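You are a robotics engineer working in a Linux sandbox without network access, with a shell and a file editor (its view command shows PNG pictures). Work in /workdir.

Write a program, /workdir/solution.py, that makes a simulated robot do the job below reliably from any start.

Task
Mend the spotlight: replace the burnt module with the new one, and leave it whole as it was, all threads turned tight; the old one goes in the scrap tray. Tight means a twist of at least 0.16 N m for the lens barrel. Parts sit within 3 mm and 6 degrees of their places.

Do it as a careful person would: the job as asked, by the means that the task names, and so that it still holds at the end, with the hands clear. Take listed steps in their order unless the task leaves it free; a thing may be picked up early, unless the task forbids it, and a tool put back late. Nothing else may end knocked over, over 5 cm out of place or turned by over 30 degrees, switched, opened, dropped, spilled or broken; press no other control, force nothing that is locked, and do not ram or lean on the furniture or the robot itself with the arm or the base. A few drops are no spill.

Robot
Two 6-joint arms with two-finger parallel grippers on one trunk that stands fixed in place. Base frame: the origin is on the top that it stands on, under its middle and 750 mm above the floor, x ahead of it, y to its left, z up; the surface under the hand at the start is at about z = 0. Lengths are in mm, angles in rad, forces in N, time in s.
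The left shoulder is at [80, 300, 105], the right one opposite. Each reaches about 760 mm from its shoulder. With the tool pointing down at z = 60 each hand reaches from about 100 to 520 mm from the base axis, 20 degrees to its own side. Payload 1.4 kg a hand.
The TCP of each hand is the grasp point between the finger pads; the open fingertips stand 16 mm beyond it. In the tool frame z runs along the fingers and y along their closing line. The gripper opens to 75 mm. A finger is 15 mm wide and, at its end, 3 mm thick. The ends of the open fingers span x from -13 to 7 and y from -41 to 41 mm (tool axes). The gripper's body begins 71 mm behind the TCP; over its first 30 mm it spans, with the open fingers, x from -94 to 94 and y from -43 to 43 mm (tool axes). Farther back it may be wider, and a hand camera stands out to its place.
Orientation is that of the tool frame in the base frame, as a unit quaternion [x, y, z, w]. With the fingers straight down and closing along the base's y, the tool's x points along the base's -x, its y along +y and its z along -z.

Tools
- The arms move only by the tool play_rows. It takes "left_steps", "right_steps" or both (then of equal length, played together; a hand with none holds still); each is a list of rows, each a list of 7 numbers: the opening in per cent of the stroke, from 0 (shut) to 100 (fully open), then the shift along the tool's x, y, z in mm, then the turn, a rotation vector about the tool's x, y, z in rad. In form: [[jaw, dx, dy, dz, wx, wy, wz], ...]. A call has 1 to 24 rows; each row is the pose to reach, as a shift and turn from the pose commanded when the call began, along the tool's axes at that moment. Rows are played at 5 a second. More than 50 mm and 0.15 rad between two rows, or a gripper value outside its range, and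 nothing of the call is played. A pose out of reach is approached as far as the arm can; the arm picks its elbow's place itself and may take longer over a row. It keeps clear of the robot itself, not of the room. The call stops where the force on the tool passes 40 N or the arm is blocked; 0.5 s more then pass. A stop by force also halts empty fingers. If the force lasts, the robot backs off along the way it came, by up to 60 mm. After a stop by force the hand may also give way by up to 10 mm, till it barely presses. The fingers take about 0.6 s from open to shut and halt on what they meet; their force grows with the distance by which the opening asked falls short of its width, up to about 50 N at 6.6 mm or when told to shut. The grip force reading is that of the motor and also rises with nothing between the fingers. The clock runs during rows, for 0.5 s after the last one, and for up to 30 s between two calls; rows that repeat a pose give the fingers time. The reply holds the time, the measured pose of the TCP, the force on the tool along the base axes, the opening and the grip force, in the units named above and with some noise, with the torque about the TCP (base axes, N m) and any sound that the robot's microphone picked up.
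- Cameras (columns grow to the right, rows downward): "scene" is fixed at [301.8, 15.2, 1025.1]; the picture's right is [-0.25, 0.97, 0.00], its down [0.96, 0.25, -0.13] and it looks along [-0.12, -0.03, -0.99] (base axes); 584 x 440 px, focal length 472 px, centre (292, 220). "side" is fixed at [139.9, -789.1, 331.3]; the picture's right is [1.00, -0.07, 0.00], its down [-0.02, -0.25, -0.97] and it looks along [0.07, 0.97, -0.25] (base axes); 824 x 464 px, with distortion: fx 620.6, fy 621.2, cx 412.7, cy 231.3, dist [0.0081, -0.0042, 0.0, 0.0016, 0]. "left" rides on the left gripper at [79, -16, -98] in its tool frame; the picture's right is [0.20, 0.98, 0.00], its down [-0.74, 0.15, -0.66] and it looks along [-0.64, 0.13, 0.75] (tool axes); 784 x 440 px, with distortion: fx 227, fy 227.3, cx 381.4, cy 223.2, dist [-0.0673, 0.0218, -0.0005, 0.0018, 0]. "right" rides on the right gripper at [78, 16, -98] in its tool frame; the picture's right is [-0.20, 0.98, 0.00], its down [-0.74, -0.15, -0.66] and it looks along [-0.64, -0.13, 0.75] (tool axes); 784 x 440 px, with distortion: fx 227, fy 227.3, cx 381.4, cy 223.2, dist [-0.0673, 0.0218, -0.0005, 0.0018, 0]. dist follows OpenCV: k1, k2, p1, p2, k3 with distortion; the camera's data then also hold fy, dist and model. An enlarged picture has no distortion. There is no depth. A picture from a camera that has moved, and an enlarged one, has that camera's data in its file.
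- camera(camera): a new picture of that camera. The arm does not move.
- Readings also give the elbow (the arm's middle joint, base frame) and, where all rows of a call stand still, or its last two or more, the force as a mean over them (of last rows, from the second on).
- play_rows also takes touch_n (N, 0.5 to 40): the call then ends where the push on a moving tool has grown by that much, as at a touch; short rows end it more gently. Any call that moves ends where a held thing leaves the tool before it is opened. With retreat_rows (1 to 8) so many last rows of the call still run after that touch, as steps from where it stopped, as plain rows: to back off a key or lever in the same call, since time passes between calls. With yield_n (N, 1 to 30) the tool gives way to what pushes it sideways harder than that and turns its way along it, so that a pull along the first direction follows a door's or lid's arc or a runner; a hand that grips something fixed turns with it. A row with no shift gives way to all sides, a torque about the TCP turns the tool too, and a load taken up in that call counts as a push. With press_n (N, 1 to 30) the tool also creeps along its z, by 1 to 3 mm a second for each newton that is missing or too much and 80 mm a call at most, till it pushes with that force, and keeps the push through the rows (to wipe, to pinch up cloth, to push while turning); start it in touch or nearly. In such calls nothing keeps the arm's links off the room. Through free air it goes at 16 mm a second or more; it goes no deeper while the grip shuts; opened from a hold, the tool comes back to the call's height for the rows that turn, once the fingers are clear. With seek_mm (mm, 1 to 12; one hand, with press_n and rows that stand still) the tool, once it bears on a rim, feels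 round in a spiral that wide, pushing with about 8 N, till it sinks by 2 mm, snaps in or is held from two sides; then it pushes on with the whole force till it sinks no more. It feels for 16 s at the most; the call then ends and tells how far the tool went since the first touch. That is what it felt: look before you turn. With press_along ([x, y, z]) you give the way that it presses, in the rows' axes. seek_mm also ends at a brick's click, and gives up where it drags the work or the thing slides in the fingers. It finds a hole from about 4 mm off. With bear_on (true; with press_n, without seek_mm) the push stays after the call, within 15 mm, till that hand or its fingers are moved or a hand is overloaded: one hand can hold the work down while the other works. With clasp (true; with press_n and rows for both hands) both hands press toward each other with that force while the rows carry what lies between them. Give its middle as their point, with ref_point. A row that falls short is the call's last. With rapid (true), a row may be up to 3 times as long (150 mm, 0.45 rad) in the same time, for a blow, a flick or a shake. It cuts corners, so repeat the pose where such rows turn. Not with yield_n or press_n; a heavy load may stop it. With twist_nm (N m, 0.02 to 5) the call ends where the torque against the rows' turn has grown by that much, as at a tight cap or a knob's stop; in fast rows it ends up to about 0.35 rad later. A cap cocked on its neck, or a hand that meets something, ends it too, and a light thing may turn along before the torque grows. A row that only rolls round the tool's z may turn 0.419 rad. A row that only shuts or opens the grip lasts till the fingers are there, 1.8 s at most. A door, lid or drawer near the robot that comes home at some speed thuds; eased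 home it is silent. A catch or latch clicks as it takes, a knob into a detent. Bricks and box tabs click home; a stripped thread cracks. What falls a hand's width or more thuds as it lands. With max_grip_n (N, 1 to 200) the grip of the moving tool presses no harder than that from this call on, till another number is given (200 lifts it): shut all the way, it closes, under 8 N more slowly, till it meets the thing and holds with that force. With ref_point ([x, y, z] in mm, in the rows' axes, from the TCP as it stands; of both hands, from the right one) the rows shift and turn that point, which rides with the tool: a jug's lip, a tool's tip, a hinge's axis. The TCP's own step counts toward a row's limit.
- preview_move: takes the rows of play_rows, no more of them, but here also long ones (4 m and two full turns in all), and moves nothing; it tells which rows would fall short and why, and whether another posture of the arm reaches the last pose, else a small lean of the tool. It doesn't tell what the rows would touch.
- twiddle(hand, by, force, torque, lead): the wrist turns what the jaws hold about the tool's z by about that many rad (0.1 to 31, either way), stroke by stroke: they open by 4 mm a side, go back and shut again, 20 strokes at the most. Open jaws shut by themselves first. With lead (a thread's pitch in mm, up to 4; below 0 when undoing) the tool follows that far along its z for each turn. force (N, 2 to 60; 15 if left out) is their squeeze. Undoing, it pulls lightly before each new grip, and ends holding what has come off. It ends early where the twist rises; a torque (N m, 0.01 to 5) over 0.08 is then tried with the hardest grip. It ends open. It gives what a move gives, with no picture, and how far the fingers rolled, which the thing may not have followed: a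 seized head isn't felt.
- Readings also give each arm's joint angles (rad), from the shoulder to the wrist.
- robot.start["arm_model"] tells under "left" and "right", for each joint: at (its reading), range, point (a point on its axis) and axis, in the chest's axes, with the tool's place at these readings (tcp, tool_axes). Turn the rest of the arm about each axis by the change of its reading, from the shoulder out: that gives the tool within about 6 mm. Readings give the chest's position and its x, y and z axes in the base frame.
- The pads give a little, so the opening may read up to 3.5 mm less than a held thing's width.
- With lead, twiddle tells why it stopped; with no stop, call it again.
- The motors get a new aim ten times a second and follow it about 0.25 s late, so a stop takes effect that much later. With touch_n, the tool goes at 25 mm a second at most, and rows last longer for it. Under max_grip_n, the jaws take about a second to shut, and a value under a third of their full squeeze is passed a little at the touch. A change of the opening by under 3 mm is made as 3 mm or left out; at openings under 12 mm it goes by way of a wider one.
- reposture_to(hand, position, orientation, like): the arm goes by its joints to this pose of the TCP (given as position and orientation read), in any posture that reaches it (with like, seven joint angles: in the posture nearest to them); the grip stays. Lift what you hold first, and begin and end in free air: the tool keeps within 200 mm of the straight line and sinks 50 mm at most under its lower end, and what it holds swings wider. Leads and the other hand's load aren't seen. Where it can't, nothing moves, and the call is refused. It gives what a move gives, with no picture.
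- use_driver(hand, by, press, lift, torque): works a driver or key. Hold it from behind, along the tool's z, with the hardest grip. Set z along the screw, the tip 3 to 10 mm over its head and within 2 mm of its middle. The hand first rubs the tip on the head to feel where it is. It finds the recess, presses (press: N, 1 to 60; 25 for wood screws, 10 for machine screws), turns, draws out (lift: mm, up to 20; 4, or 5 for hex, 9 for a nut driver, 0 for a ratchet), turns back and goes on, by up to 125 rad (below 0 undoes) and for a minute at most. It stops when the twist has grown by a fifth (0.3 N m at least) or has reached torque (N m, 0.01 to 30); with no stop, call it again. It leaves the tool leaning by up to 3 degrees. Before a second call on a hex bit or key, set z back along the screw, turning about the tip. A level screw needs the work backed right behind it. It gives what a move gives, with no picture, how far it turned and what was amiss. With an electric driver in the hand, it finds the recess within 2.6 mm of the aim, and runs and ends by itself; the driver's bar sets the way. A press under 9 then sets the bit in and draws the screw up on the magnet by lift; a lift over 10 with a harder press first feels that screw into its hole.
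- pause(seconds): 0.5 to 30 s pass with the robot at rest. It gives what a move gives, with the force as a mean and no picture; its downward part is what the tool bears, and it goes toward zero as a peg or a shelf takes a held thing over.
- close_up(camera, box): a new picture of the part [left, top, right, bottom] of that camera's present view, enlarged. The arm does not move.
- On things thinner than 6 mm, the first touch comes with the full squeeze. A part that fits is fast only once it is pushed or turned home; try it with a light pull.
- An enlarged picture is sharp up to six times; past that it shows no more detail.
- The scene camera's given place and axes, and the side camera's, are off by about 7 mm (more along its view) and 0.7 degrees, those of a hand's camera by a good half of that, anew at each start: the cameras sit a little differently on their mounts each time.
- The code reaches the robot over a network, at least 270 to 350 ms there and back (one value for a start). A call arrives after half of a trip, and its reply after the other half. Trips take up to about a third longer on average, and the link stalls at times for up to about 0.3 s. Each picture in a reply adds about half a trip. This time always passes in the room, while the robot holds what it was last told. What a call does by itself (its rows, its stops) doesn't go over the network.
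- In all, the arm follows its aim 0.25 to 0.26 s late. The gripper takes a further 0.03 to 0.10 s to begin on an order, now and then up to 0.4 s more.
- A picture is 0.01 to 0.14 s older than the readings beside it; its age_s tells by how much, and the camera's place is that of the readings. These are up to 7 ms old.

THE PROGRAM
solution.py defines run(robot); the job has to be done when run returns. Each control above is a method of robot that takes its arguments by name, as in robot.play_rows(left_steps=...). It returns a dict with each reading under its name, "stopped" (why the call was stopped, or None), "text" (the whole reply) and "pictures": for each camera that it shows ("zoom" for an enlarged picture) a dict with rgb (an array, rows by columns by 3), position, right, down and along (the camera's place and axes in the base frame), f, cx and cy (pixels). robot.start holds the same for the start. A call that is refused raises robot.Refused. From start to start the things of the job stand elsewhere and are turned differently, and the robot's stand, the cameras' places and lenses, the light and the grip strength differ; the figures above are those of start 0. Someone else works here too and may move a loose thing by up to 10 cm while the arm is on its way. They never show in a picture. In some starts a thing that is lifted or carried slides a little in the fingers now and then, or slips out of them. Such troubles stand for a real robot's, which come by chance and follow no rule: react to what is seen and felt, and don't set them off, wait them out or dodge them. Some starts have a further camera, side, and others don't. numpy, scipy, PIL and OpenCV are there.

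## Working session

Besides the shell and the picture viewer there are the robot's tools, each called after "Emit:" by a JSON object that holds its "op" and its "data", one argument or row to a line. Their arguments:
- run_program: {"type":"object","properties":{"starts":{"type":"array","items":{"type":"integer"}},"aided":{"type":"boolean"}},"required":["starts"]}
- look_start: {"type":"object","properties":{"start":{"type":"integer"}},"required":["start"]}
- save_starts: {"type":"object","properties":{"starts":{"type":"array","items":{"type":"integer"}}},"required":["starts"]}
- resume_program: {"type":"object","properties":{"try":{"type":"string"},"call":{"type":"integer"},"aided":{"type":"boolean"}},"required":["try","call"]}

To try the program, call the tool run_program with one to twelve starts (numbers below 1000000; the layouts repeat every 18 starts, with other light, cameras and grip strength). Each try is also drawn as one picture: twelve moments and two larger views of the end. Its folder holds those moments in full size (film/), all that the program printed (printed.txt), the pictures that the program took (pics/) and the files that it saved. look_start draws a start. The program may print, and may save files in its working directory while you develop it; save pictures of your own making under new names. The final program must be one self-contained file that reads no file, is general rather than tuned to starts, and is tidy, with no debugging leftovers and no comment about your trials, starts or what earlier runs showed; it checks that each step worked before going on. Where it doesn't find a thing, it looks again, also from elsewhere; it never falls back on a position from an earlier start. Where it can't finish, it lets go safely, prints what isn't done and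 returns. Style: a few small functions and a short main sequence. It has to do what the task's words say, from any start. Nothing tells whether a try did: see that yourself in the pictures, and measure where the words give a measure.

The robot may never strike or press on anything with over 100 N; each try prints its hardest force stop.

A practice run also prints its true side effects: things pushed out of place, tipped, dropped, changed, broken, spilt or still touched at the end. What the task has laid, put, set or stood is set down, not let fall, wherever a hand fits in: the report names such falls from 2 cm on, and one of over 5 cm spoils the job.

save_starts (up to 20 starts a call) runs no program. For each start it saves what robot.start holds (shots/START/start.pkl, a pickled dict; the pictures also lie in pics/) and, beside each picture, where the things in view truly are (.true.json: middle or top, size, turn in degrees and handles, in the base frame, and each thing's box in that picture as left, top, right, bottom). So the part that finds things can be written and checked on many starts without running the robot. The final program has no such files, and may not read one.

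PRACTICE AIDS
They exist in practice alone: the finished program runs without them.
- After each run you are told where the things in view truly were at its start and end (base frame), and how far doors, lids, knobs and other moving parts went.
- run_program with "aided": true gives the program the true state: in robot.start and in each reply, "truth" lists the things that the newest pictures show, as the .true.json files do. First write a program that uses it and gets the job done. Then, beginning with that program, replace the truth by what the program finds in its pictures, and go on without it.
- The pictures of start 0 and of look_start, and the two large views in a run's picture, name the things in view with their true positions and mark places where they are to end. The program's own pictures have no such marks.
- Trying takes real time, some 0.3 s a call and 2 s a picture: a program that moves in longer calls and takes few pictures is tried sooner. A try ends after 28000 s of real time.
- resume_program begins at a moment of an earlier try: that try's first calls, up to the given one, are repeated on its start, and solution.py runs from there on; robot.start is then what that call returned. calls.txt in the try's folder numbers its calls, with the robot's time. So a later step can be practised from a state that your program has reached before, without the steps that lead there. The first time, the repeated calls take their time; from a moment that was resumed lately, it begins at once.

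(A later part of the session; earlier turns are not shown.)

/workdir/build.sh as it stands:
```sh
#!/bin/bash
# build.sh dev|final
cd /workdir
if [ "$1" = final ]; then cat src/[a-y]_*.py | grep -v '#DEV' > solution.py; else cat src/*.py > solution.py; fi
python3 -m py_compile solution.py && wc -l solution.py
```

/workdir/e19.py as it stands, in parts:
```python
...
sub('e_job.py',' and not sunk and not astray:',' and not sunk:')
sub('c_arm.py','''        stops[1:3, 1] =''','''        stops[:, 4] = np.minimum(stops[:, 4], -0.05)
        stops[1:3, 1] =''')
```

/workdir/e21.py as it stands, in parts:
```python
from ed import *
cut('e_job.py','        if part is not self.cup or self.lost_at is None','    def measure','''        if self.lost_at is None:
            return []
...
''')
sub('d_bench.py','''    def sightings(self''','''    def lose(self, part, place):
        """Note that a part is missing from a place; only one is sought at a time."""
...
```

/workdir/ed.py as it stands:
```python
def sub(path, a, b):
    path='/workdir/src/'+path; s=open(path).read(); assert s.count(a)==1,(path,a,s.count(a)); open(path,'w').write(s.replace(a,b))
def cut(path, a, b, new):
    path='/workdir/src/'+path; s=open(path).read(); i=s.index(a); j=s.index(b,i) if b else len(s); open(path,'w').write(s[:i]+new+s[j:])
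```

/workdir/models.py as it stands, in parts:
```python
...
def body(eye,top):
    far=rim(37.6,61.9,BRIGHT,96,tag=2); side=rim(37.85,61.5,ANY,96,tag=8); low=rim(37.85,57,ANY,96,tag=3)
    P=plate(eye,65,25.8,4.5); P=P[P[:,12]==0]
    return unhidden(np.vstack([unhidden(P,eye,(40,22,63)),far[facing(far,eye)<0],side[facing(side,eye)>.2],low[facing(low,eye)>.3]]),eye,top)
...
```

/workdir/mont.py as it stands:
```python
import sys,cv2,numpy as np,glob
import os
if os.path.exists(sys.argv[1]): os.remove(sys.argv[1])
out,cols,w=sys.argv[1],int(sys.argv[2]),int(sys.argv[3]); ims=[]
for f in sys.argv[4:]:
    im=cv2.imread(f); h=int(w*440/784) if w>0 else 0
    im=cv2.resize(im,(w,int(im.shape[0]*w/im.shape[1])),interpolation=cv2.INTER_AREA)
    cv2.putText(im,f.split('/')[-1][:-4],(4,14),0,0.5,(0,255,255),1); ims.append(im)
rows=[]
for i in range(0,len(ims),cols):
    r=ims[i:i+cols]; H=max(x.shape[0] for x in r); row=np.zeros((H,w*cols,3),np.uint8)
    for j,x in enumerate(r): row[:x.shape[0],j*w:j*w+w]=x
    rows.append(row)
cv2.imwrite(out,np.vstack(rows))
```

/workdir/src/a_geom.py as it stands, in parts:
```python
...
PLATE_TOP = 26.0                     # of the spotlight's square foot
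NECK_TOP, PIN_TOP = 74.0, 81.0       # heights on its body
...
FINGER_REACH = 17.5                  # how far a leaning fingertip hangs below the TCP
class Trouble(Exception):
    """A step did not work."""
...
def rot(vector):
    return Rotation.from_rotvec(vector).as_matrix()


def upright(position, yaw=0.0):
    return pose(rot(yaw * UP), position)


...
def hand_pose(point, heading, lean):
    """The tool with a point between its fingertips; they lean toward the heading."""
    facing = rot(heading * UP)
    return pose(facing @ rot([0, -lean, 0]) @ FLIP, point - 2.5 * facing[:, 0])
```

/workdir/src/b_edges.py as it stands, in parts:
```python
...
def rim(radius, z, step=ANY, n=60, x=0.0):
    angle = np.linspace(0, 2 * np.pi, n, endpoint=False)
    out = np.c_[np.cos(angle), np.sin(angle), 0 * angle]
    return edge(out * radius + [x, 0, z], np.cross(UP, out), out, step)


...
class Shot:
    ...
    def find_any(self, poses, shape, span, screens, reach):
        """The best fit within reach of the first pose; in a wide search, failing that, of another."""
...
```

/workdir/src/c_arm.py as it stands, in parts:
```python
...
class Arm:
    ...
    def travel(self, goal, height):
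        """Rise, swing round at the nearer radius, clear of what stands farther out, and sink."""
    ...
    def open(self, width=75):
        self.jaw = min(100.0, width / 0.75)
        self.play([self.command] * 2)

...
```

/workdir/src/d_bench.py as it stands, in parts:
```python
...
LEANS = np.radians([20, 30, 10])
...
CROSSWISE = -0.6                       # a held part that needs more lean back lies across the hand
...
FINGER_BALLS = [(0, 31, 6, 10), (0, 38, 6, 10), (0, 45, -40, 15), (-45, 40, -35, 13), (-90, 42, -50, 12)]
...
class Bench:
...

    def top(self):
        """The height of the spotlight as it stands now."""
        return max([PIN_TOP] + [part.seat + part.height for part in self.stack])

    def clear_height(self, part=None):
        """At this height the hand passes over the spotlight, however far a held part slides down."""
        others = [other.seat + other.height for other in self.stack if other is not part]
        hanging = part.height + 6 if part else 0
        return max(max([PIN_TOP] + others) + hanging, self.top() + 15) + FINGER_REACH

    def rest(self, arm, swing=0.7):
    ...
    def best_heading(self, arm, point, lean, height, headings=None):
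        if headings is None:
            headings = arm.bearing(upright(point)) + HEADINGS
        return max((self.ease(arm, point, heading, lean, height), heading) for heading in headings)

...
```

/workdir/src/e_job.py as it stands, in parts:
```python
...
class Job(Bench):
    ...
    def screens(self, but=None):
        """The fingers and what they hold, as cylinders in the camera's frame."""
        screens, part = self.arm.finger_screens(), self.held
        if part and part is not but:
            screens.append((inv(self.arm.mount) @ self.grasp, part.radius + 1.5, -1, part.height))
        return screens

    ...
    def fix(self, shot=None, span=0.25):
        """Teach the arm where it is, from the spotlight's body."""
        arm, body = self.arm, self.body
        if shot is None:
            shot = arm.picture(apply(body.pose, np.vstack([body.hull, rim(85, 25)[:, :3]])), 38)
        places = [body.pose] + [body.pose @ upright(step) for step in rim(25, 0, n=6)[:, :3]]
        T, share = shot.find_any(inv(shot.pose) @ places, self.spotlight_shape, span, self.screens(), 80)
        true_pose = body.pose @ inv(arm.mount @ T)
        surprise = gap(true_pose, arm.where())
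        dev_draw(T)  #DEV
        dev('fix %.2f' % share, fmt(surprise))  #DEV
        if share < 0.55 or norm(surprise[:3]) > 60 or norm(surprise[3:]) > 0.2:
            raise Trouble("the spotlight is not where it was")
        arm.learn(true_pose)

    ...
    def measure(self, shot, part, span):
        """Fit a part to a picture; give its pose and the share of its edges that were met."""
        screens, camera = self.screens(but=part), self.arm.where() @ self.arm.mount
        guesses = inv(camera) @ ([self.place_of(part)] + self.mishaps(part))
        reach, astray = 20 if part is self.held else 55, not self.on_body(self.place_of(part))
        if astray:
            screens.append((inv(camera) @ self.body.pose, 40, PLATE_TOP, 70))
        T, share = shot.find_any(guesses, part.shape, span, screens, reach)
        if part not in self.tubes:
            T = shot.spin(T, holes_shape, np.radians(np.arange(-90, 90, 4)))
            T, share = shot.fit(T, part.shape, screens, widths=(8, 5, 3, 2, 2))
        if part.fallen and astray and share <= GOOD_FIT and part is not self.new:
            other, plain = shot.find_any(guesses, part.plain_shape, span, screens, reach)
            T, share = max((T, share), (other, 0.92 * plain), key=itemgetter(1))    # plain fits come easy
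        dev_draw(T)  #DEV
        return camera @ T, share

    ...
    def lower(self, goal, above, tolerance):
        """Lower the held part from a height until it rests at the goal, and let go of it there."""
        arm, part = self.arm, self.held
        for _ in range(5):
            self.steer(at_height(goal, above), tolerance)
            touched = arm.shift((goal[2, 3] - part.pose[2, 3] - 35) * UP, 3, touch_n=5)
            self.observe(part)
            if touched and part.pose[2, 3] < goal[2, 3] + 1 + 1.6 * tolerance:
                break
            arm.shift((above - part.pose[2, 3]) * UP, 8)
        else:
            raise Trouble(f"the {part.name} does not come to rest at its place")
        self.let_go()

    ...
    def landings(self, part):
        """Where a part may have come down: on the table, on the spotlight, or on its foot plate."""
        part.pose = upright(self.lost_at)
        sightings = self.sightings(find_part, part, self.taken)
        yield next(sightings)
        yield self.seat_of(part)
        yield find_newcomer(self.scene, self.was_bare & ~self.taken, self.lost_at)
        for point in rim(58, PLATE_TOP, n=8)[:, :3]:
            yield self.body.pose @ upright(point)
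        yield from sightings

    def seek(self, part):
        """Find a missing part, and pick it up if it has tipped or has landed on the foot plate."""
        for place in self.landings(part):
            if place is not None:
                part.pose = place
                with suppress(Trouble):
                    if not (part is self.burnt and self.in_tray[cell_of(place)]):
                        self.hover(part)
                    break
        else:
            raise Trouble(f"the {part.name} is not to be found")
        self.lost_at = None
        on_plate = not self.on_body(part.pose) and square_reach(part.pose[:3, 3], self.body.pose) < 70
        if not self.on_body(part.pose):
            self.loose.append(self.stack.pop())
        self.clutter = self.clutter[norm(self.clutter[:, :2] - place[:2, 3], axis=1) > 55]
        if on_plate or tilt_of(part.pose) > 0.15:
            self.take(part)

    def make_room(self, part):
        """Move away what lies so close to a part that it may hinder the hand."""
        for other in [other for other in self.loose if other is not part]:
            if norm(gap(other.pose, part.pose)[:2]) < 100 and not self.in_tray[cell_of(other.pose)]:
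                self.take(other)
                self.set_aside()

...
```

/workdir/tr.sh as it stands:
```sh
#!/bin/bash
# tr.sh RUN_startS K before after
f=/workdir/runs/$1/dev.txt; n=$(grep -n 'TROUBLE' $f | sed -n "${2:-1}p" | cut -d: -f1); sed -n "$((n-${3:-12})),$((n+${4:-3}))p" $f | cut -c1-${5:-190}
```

```bash
cd /workdir && grep -v '   play' runs/051_start109/dev.txt | sed -n '127,162p' | cut -c1-210; echo; grep -v '   play' runs/051_start108/dev.txt | sed -n '46,90p' | cut -c1-210; echo;  grep -v '   play' runs/051_start112/dev.txt | sed -n '176,222p' | cut -c1-210
```

```text
[42 413s] STEP put_on new module
[42 421s] find body 0.8581871 [136. -54.]
[42 421s] find tray 56.3938 [186.71 148.41   0.  ]
[42 421s] find new module 1.6895447 [ 198. -192.    0.] [179.91 172.86 144.51] next 0.86176527
[42 421s] find lens barrel 1.6765099 [ 142. -180.    0.] [64.13 69.39 69.23] next 0.81940085
[42 421s] find burnt module 1.7556533 [184. 144.   0.] [80.92 60.24 42.44] next 0.33962113
[42 421s] find reflector cup 1.4338317 [ 306. -326.    0.] [52.22 61.93 56.63] next 0.5879677
[43 430s] fix 0.95 [-16.3   9.4  -5.3] [ 1.6 -2.3 -3.5]
[44 430s] plan new module [(0.36, 'right', -7, 10), (0.34, 'right', -22, 10), (0.07, 'right', 8, 10)]
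[45 448s] see new module 0.22 [ 17.2 -10.1  -0. ] [  1.9   0.  -82.6]  TRUE [218.0, -205.0] yaw -7.0 tilt 0 z 0.0
[45 448s] TROUBLE the new module is not where it should be
[45 461s] find body 0.8586744 [136. -54.]
[45 461s] find tray 56.3938 [186.71 148.41   0.  ]
[45 461s] find lens barrel 1.5466716 [ 142. -180.    0.] [64.12 69.51 69.29] next 0.8192627
[45 461s] find burnt module 1.755725 [184. 144.   0.] [81.14 60.37 42.54] next 0.7928194
[45 461s] find reflector cup 1.406288 [ 306. -326.    0.] [52.33 61.87 56.58] next 1.0683244
[45 461s] find new module 1.7307155 [ 198. -194.    0.] [180.43 173.49 145.02] next 0.4495675
[46 472s] see new module 0.32 [-15.    3.6 -27.6] [ -61.8   65.6 -100.9]  TRUE [218.0, -205.0] yaw -7.0 tilt 0 z 0.0
[47 509s] fix 0.92 [-13.7  11.    0.5] [-1.9 -1.6  2.5]
[48 509s] fix 0.88 [ 0.   0.4 -0.6] [ 0.2 -0.2 -0.3]
[48 509s] see new module 0.32 [-24.1  10.5  42.2] [ 14.9  10.2 135.5] at [-24.1  10.5 116.2] [ 14.9  10.2 135.5] TRUE [218.0, -205.0] yaw -7.0 tilt 0 z 0.0
[48 509s] newcomer 6.0 [ 294. -472.    0.]
[49 522s] see new module 0.33 [25.7 22.3 45.6] [ 26.4 -23.5  28.6]  TRUE [218.0, -205.0] yaw -7.0 tilt 0 z 0.0
[50 534s] see new module 0.24 [ 29.5 -15.9  36.2] [ 13.2  11.3 -45.7]  TRUE [218.0, -205.0] yaw -7.0 tilt 0 z 0.0
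[51 548s] see new module 0.39 [-7.8 -4.3 50.9] [  7.3  19.4 146.1]  TRUE [218.0, -205.0] yaw -7.0 tilt 0 z 0.0
[52 576s] see new module 0.17 [-5.8 -1.4 61.3] [-4.  15.5 -5.9]  TRUE [218.0, -205.0] yaw -7.0 tilt 0 z 0.0
[53 584s] see new module 0.54 [ -2.1 -55.9   7.1] [ 5.4  3.4 48.7]  TRUE [218.0, -205.0] yaw -7.0 tilt 0 z 0.0
[54 594s] see new module 0.12 [-14.4   7.3  47.1] [ 22.1   1.1 -43.7]  TRUE [218.0, -205.0] yaw -7.0 tilt 0 z 0.0
[55 603s] see new module 0.31 [-32.5 -11.8  29.5] [  12.1    3.4 -146.2]  TRUE [218.0, -205.0] yaw -7.0 tilt 0 z 0.0
[56 616s] see new module 0.37 [-6.1 12.6 53.6] [  11.6    7.5 -109.7]  TRUE [218.0, -205.0] yaw -7.0 tilt 0 z 0.0
[57 643s] find new module 1.6754098 [ 202. -194.    0.] [169.06 161.54 130.42] next 0.30826235
[58 652s] see new module 0.31 [-5.4  0.3  9.4] [ 87.4 -21.  121.3]  TRUE [218.0, -205.0] yaw -7.0 tilt 0 z 0.0
[59 700s] find new module 1.2052149 [ 188. -168.    0.] [169.3  164.35 138.77] next 0.39355105
[60 709s] see new module 0.27 [ 17.  -27.4  -0.2] [ 75.4 -16.9 125.3]  TRUE [218.0, -205.0] yaw -7.0 tilt 0 z 0.0
[60 709s] TROUBLE the new module is not to be found
[60 750s] find body 0.85623777 [136. -54.]

[21 189s] DROPPED at [277.    74.14 187.16]
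[21 189s] TROUBLE DROPPED
[21 199s] find body 0.8631685 [226.  24.]
[21 199s] find tray 58.0 [244.22 293.91   0.  ]
[21 199s] find new module 1.8843478 [ 182. -174.    0.] [201.32 194.6  158.95] next 0.37196004
[21 199s] find lens barrel 0.66592157 [  50. -214.    0.] [69.56 70.45 69.49] next 0.65805453
[22 207s] fix 0.92 [-4.1 15.7 -4.8] [ 2.3 -0.2 -0.8]
[23 207s] fix 0.96 [ 0.   0.  -0.1] [-0.  -0.  -0.1]
[23 207s] see lens barrel 0.31 [  1.6  11.8 -34.1] [ -2.6  -9.1 -64.8] at [ 1.6 11.8 33.9] [ -2.6  -9.1 -64.8] TRUE [414.0, 168.0] yaw 150.0 tilt 90 z -6.0
[23 207s] newcomer 31.968998 [390. 168.   0.]
[24 222s] see lens barrel 0.86 [-32.6 -20.   -7.2] [-0.4  0.1 20.8]  TRUE [414.0, 168.0] yaw 150.0 tilt 90 z -6.0
[24 238s] find body 0.86371654 [226.  24.]
[24 238s] find tray 57.181396 [245.16 294.48   0.  ]
[24 238s] find new module 1.8758571 [ 182. -174.    0.] [201.08 194.56 158.82] next 0.36929214
[24 238s] plan lens barrel [(0.75, 'left', -59, 20), (0.72, 'left', -89, 20), (0.7, 'left', -44, 20)]
[24 238s] sweep [-113.97   -3.96]
[25 246s] fix 0.94 [-0.3  0.1  0. ] [ 0.1  0.1 -0.1]
[26 250s] fix 0.90 [ 1.4 -0.4  0.9] [ 0.3 -0.3  0.2]
[27 258s] fix 0.97 [-3.8 -0.1 -0.3] [ 0.2  0.7 -0.1]
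[28 258s] fix 0.96 [-0.1  0.1 -0.3] [-0.2  0.1  0.2]
[28 258s] see lens barrel 0.00 [0. 0. 0.] [-0. -0.  0.] at [ 0.  0. 62.] [-0. -0.  0.] TRUE [414.0, 168.0] yaw 150.0 tilt 90 z -6.0
[28 258s] TROUBLE the lens barrel is not where it should be
[28 271s] find body 0.8641924 [226.  24.]
[28 271s] find tray 57.181396 [245.16 294.48   0.  ]
[28 271s] find new module 1.8810341 [ 182. -174.    0.] [201.13 194.51 158.7 ] next 0.37769562
[28 271s] find lens barrel 0.68912894 [  50. -214.    0.] [69.18 70.38 69.55] next 0.60184574
[29 279s] fix 0.94 [-4.1 15.3 -4.9] [ 2.3 -0.1 -0.8]
[30 279s] fix 0.95 [0.  0.  0.1] [ 0.  0. -0.]
[30 279s] see lens barrel 0.27 [-17.7  24.9 -17.4] [ -1.1  -6.9 -65.9] at [-17.7  24.9  50.6] [ -1.1  -6.9 -65.9] TRUE [414.0, 168.0] yaw 150.0 tilt 90 z -6.0
[30 279s] newcomer 2.0 [142.  14.   0.]
[31 294s] see lens barrel 0.74 [-29.6 -16.3 -11.9] [ 3.3 -2.4 20.5]  TRUE [414.0, 168.0] yaw 150.0 tilt 90 z -6.0
[31 316s] find body 0.8641924 [226.  24.]
[31 316s] find tray 57.575195 [245.27 294.09   0.  ]
[31 316s] find new module 1.8801959 [ 182. -174.    0.] [201.43 194.72 159.05] next 0.3751744
[31 316s] plan lens barrel [(0.84, 'left', -59, 20), (0.76, 'left', -44, 20), (0.76, 'left', -74, 20)]
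[31 316s] sweep [-113.97   -3.96]
[32 324s] fix 0.94 [ 0.1  0.2 -0.2] [ 0.1  0.  -0.1]
[33 328s] fix 0.88 [1.  0.3 1.1] [ 0.3 -0.3  0.1]
[34 335s] fix 0.95 [-4.1 -0.7 -0.5] [-0.   0.6  0.1]
[35 335s] fix 0.95 [ 0.   0.  -0.1] [-0.1  0.1  0.1]
[35 335s] see lens barrel 0.00 [0. 0. 0.] [ 0. -0. -0.] at [ 0.  0. 62.] [ 0. -0. -0.] TRUE [414.0, 168.0] yaw 150.0 tilt 90 z -6.0
[35 335s] TROUBLE the lens barrel is not where it should be
[35 349s] find body 0.86510724 [226.  24.]
[35 349s] find tray 57.181396 [245.1  294.71   0.  ]
[35 349s] find new module 1.8806202 [ 182. -174.    0.] [201.36 194.7  158.8 ] next 0.37328476

[70 570s] STEP put_on reflector cup
[70 578s] find body 0.86868167 [ 288. -204.]
[70 578s] find tray 57.181396 [270.05 189.06   0.  ]
[70 578s] find lens barrel 1.6634369 [240. -46.   0.] [89.67 95.56 95.16] next 0.633234
[70 578s] find burnt module 1.6317602 [272. 202.   0.] [76.83 58.53 42.71] next 0.08912797
[70 578s] find reflector cup 1.1955335 [ 446. -248.    0.] [85.09 92.51 88.47] next 0.4258951
[71 586s] see reflector cup 0.95 [-2.6 -0.4 -1.3] [-0.3 -0.4 -0. ]  TRUE [430.0, -245.0] yaw -105.0 tilt 0 z 0.0
[72 586s] see reflector cup 0.98 [ 0.1 -0.   0. ] [-0. -0.  0.]  TRUE [430.0, -245.0] yaw -105.0 tilt 0 z 0.0
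[72 586s] upturned 0.1543679 1.8731517
[72 586s] plan reflector cup [(0.58, 'right', 23, 20), (0.56, 'right', 38, 20), (0.53, 'right', 53, 20)]
[73 592s] see reflector cup 0.94 [ 0.3 -1.  -0. ] [0.2 0.1 0. ]  TRUE [430.0, -245.0] yaw -105.0 tilt 0 z 0.0
[74 596s] see reflector cup 0.96 [-0.6 -0.4 -0. ] [-0. -0. -0.]  TRUE [430.0, -245.0] yaw -105.0 tilt 0 z 0.0
[75 599s] see reflector cup 0.99 [-0.4  0.1  0.1] [-0. -0. -0.]  TRUE [430.0, -245.0] yaw -105.0 tilt 0 z 0.0
[76 607s] see reflector cup 0.98 [0.1 0.2 0.1] [ 0.1 -0.2 -0. ]  TRUE [427.0, -247.0] yaw -105.0 tilt 1 z 15.0
[76 612s] TROUBLE the part slipped from the right hand
[76 620s] find body 0.8656911 [ 288. -204.]
[76 620s] find tray 56.3938 [270.21 188.97   0.  ]
[76 620s] find lens barrel 1.6690803 [240. -46.   0.] [89.78 95.74 95.26] next 0.6425524
[76 620s] find burnt module 1.642826 [272. 202.   0.] [77.16 59.13 42.53] next -0.0059995176
[76 620s] find reflector cup 0.96028835 [ 398. -240.    0.] [139.03 143.25 142.23] next 0.55072266
[77 628s] fix 0.93 [13.3 -3.2 -1.6] [ 0.   2.2 -3.3]
[78 628s] fix 0.93 [-0.1 -0.  -0. ] [ 0.  0. -0.]
[78 628s] see reflector cup 0.82 [  5.7   2.1 -29. ] [   0.5   -0.6 -118.9] at [ 5.7  2.1 56. ] [   0.5   -0.6 -118.9] TRUE [384.0, -240.0] yaw -105.0 tilt 90 z -8.0
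[78 628s] newcomer 16.0 [ 396. -240.    0.]
[79 640s] see reflector cup 0.78 [11.6 -6.5 18.6] [-13.8 -89.8 -12.4]  TRUE [384.0, -240.0] yaw -105.0 tilt 90 z -8.0
[79 640s] TROUBLE no hand can get at the reflector cup
[79 679s] find body 0.86819774 [ 288. -204.]
[79 679s] find tray 56.3938 [270.26 188.98   0.  ]
[79 679s] find lens barrel 1.6713187 [240. -46.   0.] [89.89 95.77 95.46] next 0.65047276
[79 679s] find burnt module 1.6178281 [272. 202.   0.] [76.69 58.32 42.38] next -0.031214003
[79 679s] find reflector cup 0.9450542 [ 398. -242.    0.] [137.31 141.74 140.6 ] next 0.42081648
[80 691s] find reflector cup 0.86385065 [ 404. -230.    0.] [136.58 143.13 142.15] next 0.60814905
[81 702s] find reflector cup 0.7209781 [ 400. -310.    0.] [136.85 145.06 142.17] next 0.6692316
[81 702s] TROUBLE the reflector cup is not in sight
[81 705s] find body 0.8647029 [ 288. -204.]
[81 705s] find tray 57.575195 [270.14 189.18   0.  ]
[81 705s] find lens barrel 1.6777719 [242. -48.   0.] [ 95.21 100.61 100.35] next 0.64809334
[81 705s] find burnt module 1.6515243 [272. 202.   0.] [77.54 58.9  42.74] next -0.014191271
[81 705s] find reflector cup 0.9453949 [ 398. -240.    0.] [139.5  143.64 142.38] next 0.4302606
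[82 713s] fix 0.91 [13.2 -3.3 -1.8] [ 0.   2.2 -3.5]
[83 713s] fix 0.93 [-0.  0. -0.] [-0.  0. -0.]
[83 713s] see reflector cup 0.69 [ -2.1   1.5 -18.2] [ 14.3 -11.  -31. ] at [-2.1  1.5 66.8] [ 14.3 -11.  -31. ] TRUE [384.0, -240.0] yaw -105.0 tilt 90 z -8.0
[83 713s] newcomer 18.0 [ 394. -240.    0.]
[84 725s] see reflector cup 0.79 [13.3 -7.  18.6] [-14.1 -89.8 -12.5]  TRUE [384.0, -240.0] yaw -105.0 tilt 90 z -8.0
[84 725s] TROUBLE no hand can get at the reflector cup
[84 764s] find body 0.8685378 [ 288. -204.]
[84 764s] find tray 56.3938 [270.21 188.97   0.  ]
```

```bash
cd /workdir && python3 mont.py v/a.png 3 520 runs/051_start109/p045.jpg runs/051_start109/survey042.jpg runs/051_start109/p046.jpg runs/051_start108/p024.jpg runs/051_start108/p031.jpg runs/051_start108/survey021.jpg runs/051_start112/p079.jpg runs/051_start112/p078.jpg runs/051_start112/survey076.jpg
```

```text
(no output)
```

View /workdir/v/a.png

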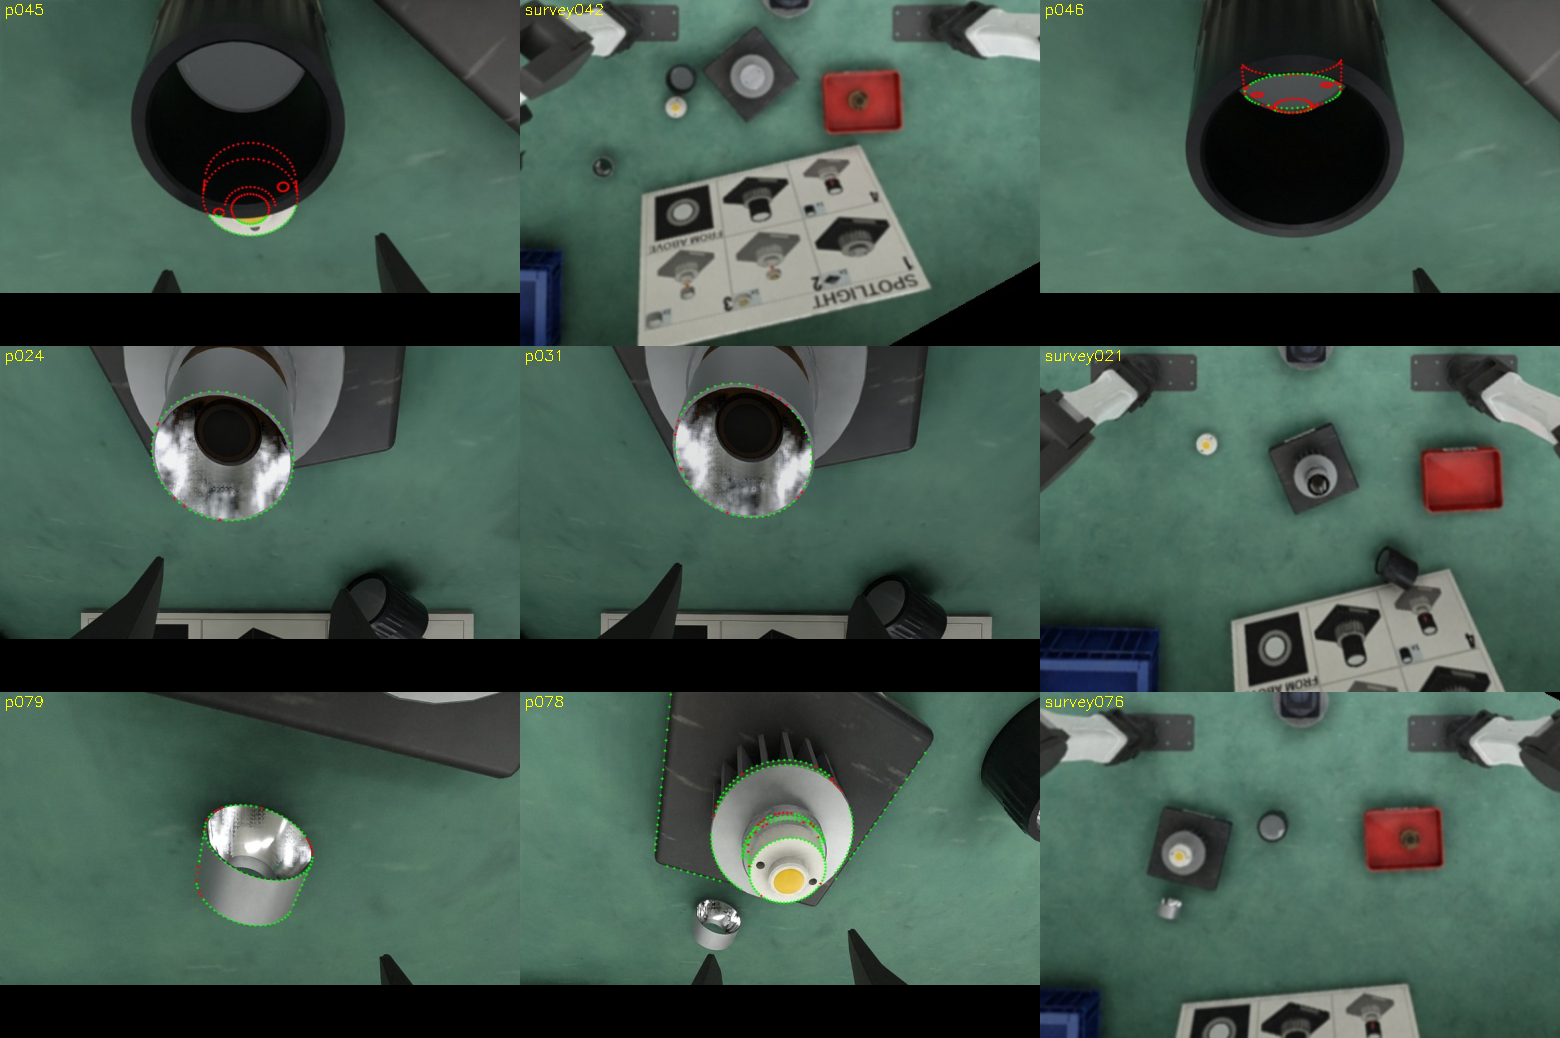

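```bash
cd /workdir && grep -n -E 'TROUBLE' runs/051_start101/dev.txt | cut -c1-120; n=$(grep -n 'does not come to rest' runs/051_start101/dev.txt | head -1 | cut -d: -f1); sed -n "$((n-16)),$((n))p" runs/051_start101/dev.txt | cut -c1-230; grep -E 'TROUBLE' runs/051_start102/dev.txt runs/051_start113/dev.txt | cut -c1-150
```

```text
172:[37 274s] TROUBLE DROPPED
191:[41 332s] TROUBLE the burnt module is not where it should be
211:[45 399s] TROUBLE the burnt module is not where it should be
234:[51 472s] TROUBLE the burnt module is not where it should be
254:[55 539s] TROUBLE the burnt module is not where it should be
312:[73 686s] TROUBLE the burnt module does not come to rest at its place
353:[85 766s] TROUBLE the burnt module does not come to rest at its place
391:[96 839s] TROUBLE the burnt module does not come to rest at its place
[67 658s]    play l 10  p [ 171.4 -143.3   74.1] lag [-1.3  0.3 10.7] [-1.4 -0.7 -0.2] F [-0.6, 0.6, -0.1] Mz -0.01 open 37.2
[68 658s] see burnt module 0.89 [-0.  0.  0.] [-0. -0. -0.]  TRUE [175.0, -127.0] yaw 147.0 tilt 167 z 29.0
[68 658s]    miss [-0.7  0.4 -1.9] [ 0.  -0.2 -0.2]
[68 664s]    play l 24 {'touch_n': 5} p [ 170.9 -146.3   41.7] lag [ -0.8   3.3 -27.2] [ 0.3 -0.3 -0.1] F [0.7, -0.1, 1.7] Mz 0.01 open 37.2 stopped in row 20 (left hand): the force on the tool changed by as much as was asked; the
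[69 664s] see burnt module 0.91 [-0.1  0.   0. ] [ 0.  -0.   0.1]  TRUE [176.0, -130.0] yaw 146.0 tilt 168 z -2.0
[69 668s]    play l 5  p [ 170.9 -142.6   60.6] lag [ 0.  -3.7 11.7] [-1.4 -0.2 -0.1] F [0.0, -0.1, -0.3] Mz -0.02 open 37.2
[70 668s] see burnt module 0.89 [ 0.1 -0.  -0. ] [-0. -0. -0.]  TRUE [175.0, -126.0] yaw 146.0 tilt 167 z 16.0
[70 668s]    miss [-0.2 -0.1 11.6] [ 0.4  0.  -0.3]
[70 673s]    play l 24 {'touch_n': 5} p [ 171.4 -146.4   41.7] lag [ -0.5   0.1 -40.8] [ 0.4  0.1 -0.1] F [-0.5, 0.1, 0.4] Mz -0.02 open 37.2 stopped in row 15 (left hand): the force on the tool changed by as much as was asked; th
[71 673s] see burnt module 0.89 [-0.1  0.   0. ] [ 0.  0. -0.]  TRUE [176.0, -130.0] yaw 146.0 tilt 169 z -2.0
[71 677s]    play l 5  p [ 171.2 -143.    60.8] lag [ 0.2 -3.4 11.5] [-1.7 -0.3  0.1] F [0.0, 1.1, -0.5] Mz -0.03 open 37.2
[72 677s] see burnt module 0.90 [ 0.1 -0.  -0. ] [ 0. -0. -0.]  TRUE [176.0, -127.0] yaw 146.0 tilt 167 z 17.0
[72 677s]    miss [-0.5  0.3 11.4] [ 0.3  0.  -0.3]
[72 682s]    play l 24 {'touch_n': 5} p [ 171.7 -147.6   41.6] lag [ -0.3   1.2 -40.9] [0.2 0.1 0.1] F [-0.1, 0.8, 0.5] Mz -0.01 open 37.2 stopped in row 14 (left hand): the force on the tool changed by as much as was asked; the c
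[73 682s] see burnt module 0.90 [-0.1  0.   0. ] [ 0. -0. -0.]  TRUE [176.0, -132.0] yaw 146.0 tilt 169 z -2.0
[73 686s]    play l 5  p [ 171.8 -143.2   61.7] lag [-0.1 -4.4 10.6] [-1.7 -0.3  0. ] F [-0.1, -0.1, -1.1] Mz 0.0 open 37.2
[73 686s] TROUBLE the burnt module does not come to rest at its place
runs/051_start102/dev.txt:[28 227s] TROUBLE DROPPED
runs/051_start102/dev.txt:[38 335s] TROUBLE the part slipped from the left hand
runs/051_start102/dev.txt:[51 495s] TROUBLE the part slipped from the left hand
runs/051_start102/dev.txt:[82 738s] TROUBLE the part slipped from the left hand
runs/051_start113/dev.txt:[30 240s] TROUBLE DROPPED
runs/051_start113/dev.txt:[35 322s] TROUBLE the right arm did not get where it was sent
runs/051_start113/dev.txt:[35 346s] TROUBLE the right arm did not get where it was sent
runs/051_start113/dev.txt:[35 370s] TROUBLE the right arm did not get where it was sent
runs/051_start113/dev.txt:[35 395s] TROUBLE the right arm did not get where it was sent
runs/051_start113/dev.txt:[41 470s] TROUBLE DROPPED
runs/051_start113/dev.txt:[51 611s] TROUBLE DROPPED
runs/051_start113/dev.txt:[76 832s] TROUBLE DROPPED
runs/051_start113/dev.txt:[112 1084s] TROUBLE the reflector cup was upside down
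runs/051_start113/dev.txt:[131 1197s] TROUBLE the part slipped from the right hand
runs/051_start113/dev.txt:[138 1282s] TROUBLE the lens barrel is not where it should be
runs/051_start113/dev.txt:[142 1358s] TROUBLE the lens barrel is not where it should be
runs/051_start113/dev.txt:[157 1484s] TROUBLE the lens barrel is not where it should be
runs/051_start113/dev.txt:[178 1697s] TROUBLE the lens barrel was upside down
```

```bash
cd /workdir && ./tr.sh 051_start113 2 8 12 330; echo; ./tr.sh 051_start102 2 8 1 300; ./tr.sh 051_start102 3 6 1 300
```

```text
[34 304s]    play r 9  p [244.4  68.8  45.7] lag [ 0.2 -0.4 -6.5] [-0.2  0.2  0.3] F [0.6, -0.1, 0.9] Mz -0.01 open 75.0
[35 304s] see lens barrel 0.75 [-0.7 -0.4 -0.1] [ 0.1  0.2 -0.2]  TRUE [248.0, 69.0] yaw -29.0 tilt 90 z -7.0
[35 308s]    play r 9  p [244.   69.1  33. ] lag [ 0.6 -1.8 -5.7] [-0.7  0.2  0. ] F [-0.4, -0.5, 0.6] Mz 0.02 open 75.0
[35 310s]    play r 2  p [243.9  69.   33. ] lag [ 0.4 -0.8 -2.9] [-0.3  0.   0. ] F [-0.7, -1.0, 0.6] Mz 0.0 open 75.0
[35 312s]    play r 2 {'max_grip_n': 25} p [244.   69.2  32.9] lag [ 0.3 -1.  -2.8] [-0.4  0.2 -0.1] F [-0.3, -0.2, 0.5] Mz 0.02 open 53.3
[35 315s]    play r 9  p [242.9  64.8  86. ] lag [ 1.1  4.4 12. ] [ 2.  -0.9  0. ] F [0.0, 0.9, -1.3] Mz -0.01 open 53.3
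[35 319s]    play r 15  p [300.   -6.7  95.5] lag [3.  0.4 4.5] [ 1.2 -0.7 -0.2] F [0.8, 1.5, -0.9] Mz -0.02 open 53.3
[35 322s]    play r 24  p [318.6 -20.8  98.1] lag [ 0.4  2.1 -2.9] [-31.1 -25.3  32.6] F [-0.9, -0.9, -3.0] Mz -0.01 open 53.2 right hand out of reach, approached as far as the arm can: row 14 (row 14: joint 4 at its end (1 is at the shoulder); short by 1.0 mm and 0.07 rad)
[35 322s] TROUBLE the right arm did not get where it was sent
[35 330s]    play r 24  p [ 313.7 -238.6  185.3] lag [-0.4 -2.8  3.5] [ 0.3 -1.2 -1.3] F [0.2, -0.9, 0.1] Mz 0.06 open 53.2
[35 334s]    play r 17  p [ 263.7 -464.3  166.1] lag [-4.8 -3.2 -6.1] [ 0.8  1.  -1.2] F [0.6, 0.4, 0.5] Mz -0.02 open 53.2
[35 334s] find body 0.89191014 [146.  18.]
[35 334s] find tray 58.0 [242.19 256.19   0.  ]
[35 334s] find new module 1.8292767 [ 272. -178.    0.] [199.98 189.98 156.59] next 0.44231576
[35 341s]    play r 24  p [283.5 -30.7 188.8] lag [0.4 1.4 0. ] [ 0.5  0.1 -0.5] F [-0.8, -0.5, -1.6] Mz 0.01 open 53.2
[35 343s]    play r 5  p [301.5  -5.3  95.2] lag [ 1.5 -1.   4.8] [ 1.2 -0.7 -0.5] F [1.6, 1.7, 0.7] Mz -0.03 open 53.2
[35 346s]    play r 24  p [318.4 -18.3  98. ] lag [ 0.6 -0.4 -2.8] [-30.9 -25.1  32.1] F [-1.8, -0.7, -1.4] Mz -0.04 open 53.2 right hand out of reach, approached as far as the arm can: row 14 (row 14: joint 4 at its end (1 is at the shoulder); short by 1.0 mm and 0.087 rad)
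[35 346s] TROUBLE the right arm did not get where it was sent
[35 354s]    play r 24  p [ 314.  -239.1  185.5] lag [-0.9 -1.5  3.3] [ 0.1 -1.1 -1.4] F [0.5, 0.4, -0.3] Mz 0.02 open 53.0
[35 358s]    play r 17  p [ 264.5 -466.7  162.5] lag [-5.6 -0.8 -2.5] [ 0.4  0.6 -1. ] F [0.5, -0.4, -0.5] Mz 0.02 open 53.0
[35 358s] find body 0.8929613 [146.  16.]

[36 323s]    play l 6  p [238.4   5.   53.1] lag [ 1.3 -0.6 -6. ] [ 1.1 -0.2  0.4] F [0.1, 0.8, 0.6] Mz -0.01 open 63.6
[37 323s] see reflector cup 0.95 [-0.5 -0.6  0. ] [ 0.  -0.1 -0. ]  TRUE [239.0, 22.0] yaw -23.0 tilt 0 z 26.0
[37 325s]    play l 4  p [238.7   3.7  48.5] lag [ 1.6 -0.7 -5.4] [ 0.8 -0.2  0.4] F [0.6, -0.3, -0.2] Mz -0.04 open 63.6
[37 326s]    play l 2  p [238.9   3.8  48. ] lag [ 0.6 -0.4 -2.2] [ 0.4 -0.1  0.1] F [-0.2, -0.4, -0.2] Mz 0.04 open 63.6
[37 330s]    play l 2 {'max_grip_n': 8} p [239.1   4.   48. ] lag [ 0.4 -0.6 -2.2] [ 0.4 -0.2  0.2] F [0.0, -0.6, 2.2] Mz 0.0 open 39.2
[37 332s]    play l 4  p [237.1   7.8  68.4] lag [ 2.1 -3.8  5.5] [-1.  -0.6  0. ] F [0.2, -0.3, -1.5] Mz 0.0 open 39.2
[38 332s] see reflector cup 1.00 [0.2 0.4 0.2] [0.  0.2 0. ]  TRUE [237.0, 26.0] yaw -23.0 tilt 1 z 46.0
[38 335s]    play l 23  p [225.3   1.1 137.5] lag [-55.  -72.1 -69.6] [ -2.6   1.9 -74.5] F [1.7, -1.8, -0.7] Mz 0.01 open 25.9 stopped in row 7 (left hand): the held thing left the tool; the commanded pose is now the measured one
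[38 335s] TROUBLE the part slipped from the left hand
[38 338s]    play l 2  p [225.6   1.1 137.4] lag [-0.3  0.   0.1] [ 0.   0.  -0.1] F [-0.1, -0.7, 0.5] Mz 0.02 open 15.9
[50 484s]    play l 2  p [298.2  46.7  96.1] lag [-1.   2.2  0.7] [-0.   0.4  0.2] F [-0.1, -0.4, 0.9] Mz -0.02 open 59.2
[50 487s]    play l 2 {'max_grip_n': 20} p [299.3  45.8  95.8] lag [-2.1  3.1  1. ] [0.1 0.7 0.1] F [0.3, 0.3, 0.5] Mz -0.01 open 37.0
[50 488s]    play l 4  p [299.   45.7 118.1] lag [0.6 0.2 5.2] [-0.5 -0.2  0.1] F [-1.8, 1.4, -1.9] Mz -0.03 open 37.0
[51 488s] fix 0.95 [ 0.2  0.1 -0.6] [-0.   0.1  0.1]
[51 488s] see burnt module 0.91 [-0.1 -0.5  0.3] [-0.  -0.2 -0.3] at [-0.7 -0.7 95.8] [  0.2   0.1 -90.4] TRUE [294.0, 61.0] yaw -14.0 tilt 1 z 96.0
[51 495s]    play l 24  p [261.8 268.4 117.7] lag [-5.1  2.4 -1. ] [-0.1  0.5  0.1] F [0.6, -0.1, -0.2] Mz 0.02 open 19.2 heard: thud stopped in row 24 (left hand): the held thing left the tool; the commanded pose is now the measured one
[51 495s] TROUBLE the part slipped from the left hand
[51 498s]    play l 2  p [261.8 267.9 117.7] lag [0.  0.4 0. ] [0.1 0.  0.1] F [-1.2, 0.2, -0.4] Mz -0.04 open 15.9
```

```bash
cd /workdir && cat > /tmp/p.py <<'EOF'
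from ed import *
sub('e_job.py', """            screens.append((inv(camera) @ self.body.pose, 40, PLATE_TOP, 70))
""", """            body = inv(camera) @ self.body.pose
            screens += [(body, 40, PLATE_TOP, 70), (body, 23, 70, self.top(but=part))]
""")
sub('d_bench.py', """    def top(self):
        \"\"\"The height of the spotlight as it stands now.\"\"\"
        return max([PIN_TOP] + [part.seat + part.height for part in self.stack])
""", """    def top(self, but=None):
        \"\"\"The height of the spotlight as it stands now.\"\"\"
        return max([PIN_TOP] + [part.seat + part.height for part in self.stack if part is not but])
""")
sub('d_bench.py', """        others = [other.seat + other.height for other in self.stack if other is not part]
        hanging = part.height + 6 if part else 0
        return max(max([PIN_TOP] + others) + hanging, self.top() + 15) + FINGER_REACH
""", """        hanging = part.height + 6 if part else 0
        return max(self.top(but=part) + hanging, self.top() + 15) + FINGER_REACH
""")
sub('e_job.py', """        else:
            raise Trouble(f"the {part.name} is not to be found")
""", """        else:
            part.pose = upright(self.lost_at)
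            self.make_room(part)
            raise Trouble(f"the {part.name} is not to be found")
""")
sub('e_job.py', '''"""Move away what lies so close to a part that it may hinder the hand."""''', '''"""Move away what lies so close to a part that it may hide it or hinder the hand."""''')
sub('e_job.py', "goal[2, 3] + 1 + 1.6 * tolerance", "goal[2, 3] + 0.8 + 2 * tolerance")
EOF
PYTHONPATH=/workdir python3 /tmp/p.py && ./build.sh dev
```

```text
1434 solution.py
```

```bash
cd /workdir && cat src/[a-y]_*.py | grep -v '#DEV' > /tmp/final.py && awk 'length>104{print FILENAME": "FNR": "length": "$0}' /tmp/final.py; python3 - <<'EOF'
import ast,collections,re
src=open('/tmp/final.py').read()
t=ast.parse(src)
names=collections.Counter(re.findall(r'[A-Za-z_][A-Za-z_0-9]*',src))
for n in ast.walk(t):
    if isinstance(n,(ast.FunctionDef,ast.ClassDef)) and names[n.name]<2: print('unused def',n.name)
    if isinstance(n,ast.Name) and isinstance(n.ctx,ast.Store) and names[n.id]<2: print('unused name',n.id)
    if isinstance(n,ast.Attribute) and isinstance(n.ctx,ast.Store) and names[n.attr]<2: print('unused attr',n.attr)
# locals assigned and never read
for f in ast.walk(t):
    if isinstance(f,ast.FunctionDef):
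        st={n.id for n in ast.walk(f) if isinstance(n,ast.Name) and isinstance(n.ctx,ast.Store)}|{a.arg for a in f.args.args}
        ld={n.id for n in ast.walk(f) if isinstance(n,ast.Name) and isinstance(n.ctx,ast.Load)}
        if st-ld-{'_','self'}: print(f.name, st-ld)
        if f.end_lineno-f.lineno>24: print('long',f.name,f.end_lineno-f.lineno)
print(len(src.splitlines()), 'dev' in src)
EOF
```

```text
/tmp/final.py: 369: 106:         for axis, point, R in zip(self.axes, self.points, rot(self.axes * (angles - self.zero)[:, None])):
/tmp/final.py: 655: 105: FINGER_BALLS = [(0, 31, 6, 10), (0, 38, 6, 10), (0, 45, -40, 15), (-45, 40, -35, 13), (-90, 42, -50, 12)]
/tmp/final.py: 918: 105:         T, share = shot.find_any(inv(shot.pose) @ places, self.spotlight_shape, span, self.screens(), 80)
/tmp/final.py: 954: 106:             T, share = max((T, share), (other, 0.92 * plain), key=itemgetter(1))    # plain fits come easy
/tmp/final.py: 970: 105:         if part is self.held and self.lean_needed() < CROSSWISE:    # the camera would look down its bore
/tmp/final.py: 1066: 106:             arm.travel(hand_pose(over, self.best_heading(arm, over, LEANS[0], clear)[1], LEANS[0]), clear)
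long plan 26
long strokes 26
1358 False
```

```bash
cd /workdir && cat > /tmp/p.py <<'EOF'
from ed import *
sub('c_arm.py', """        for axis, point, R in zip(self.axes, self.points, rot(self.axes * (angles - self.zero)[:, None])):
""", """        turns = rot(self.axes * (angles - self.zero)[:, None])
        for axis, point, R in zip(self.axes, self.points, turns):
""")
sub('d_bench.py', """FINGER_BALLS = [(0, 31, 6, 10), (0, 38, 6, 10), (0, 45, -40, 15), (-45, 40, -35, 13), (-90, 42, -50, 12)]
HAND_BALLS = np.array([(x, side * y, z, radius) for side in (-1, 1)
                       for x, y, z, radius in FINGER_BALLS + [(0, 40, -90, 30)]]
""", """# The hand's bulk, as balls in the tool's frame: x, y, z and radius.
SIDE_BALLS = [(0, 31, 6, 10), (0, 38, 6, 10), (0, 45, -40, 15), (-45, 40, -35, 13), (-90, 42, -50, 12),
              (0, 40, -90, 30)]
HAND_BALLS = np.array([(x, side * y, z, radius) for side in (-1, 1) for x, y, z, radius in SIDE_BALLS]
""")
sub('e_job.py', """        places = [body.pose] + [body.pose @ upright(step) for step in rim(25, 0, n=6)[:, :3]]
        T, share = shot.find_any(inv(shot.pose) @ places, self.spotlight_shape, span, self.screens(), 80)
""", """        expected = inv(shot.pose) @ body.pose
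        guesses = [expected] + [expected @ upright(step) for step in rim(25, 0, n=6)[:, :3]]
        T, share = shot.find_any(guesses, self.spotlight_shape, span, self.screens(), 80)
""")
sub('e_job.py', "key=itemgetter(1))    # plain fits come easy", "key=itemgetter(1))  # plain fits come easy")
sub('e_job.py', "< CROSSWISE:    # the camera would look down its bore", "< CROSSWISE:  # the camera would look down its bore")
sub('e_job.py', """            arm.travel(hand_pose(over, self.best_heading(arm, over, LEANS[0], clear)[1], LEANS[0]), clear)
""", """            heading = self.best_heading(arm, over, LEANS[0], clear)[1]
            arm.travel(hand_pose(over, heading, LEANS[0]), clear)
""")
EOF
PYTHONPATH=/workdir python3 /tmp/p.py && ./build.sh dev && cat src/[a-y]_*.py | grep -v '#DEV' | awk 'length>104' ; cat rep.sh; cp -r src old/src_052
```

```text
1438 solution.py
#!/bin/bash
# rep.sh RUN : troubles and ends of each try
for d in $(ls -d /workdir/runs/$1_* | sort -V); do echo "== $(basename $d) $(tail -1 $d/calls.txt)"; grep -E "TROUBLE|Not done|Error|Traceback" $d/printed.txt $d/dev.txt -h | cut -c1-160; done
```

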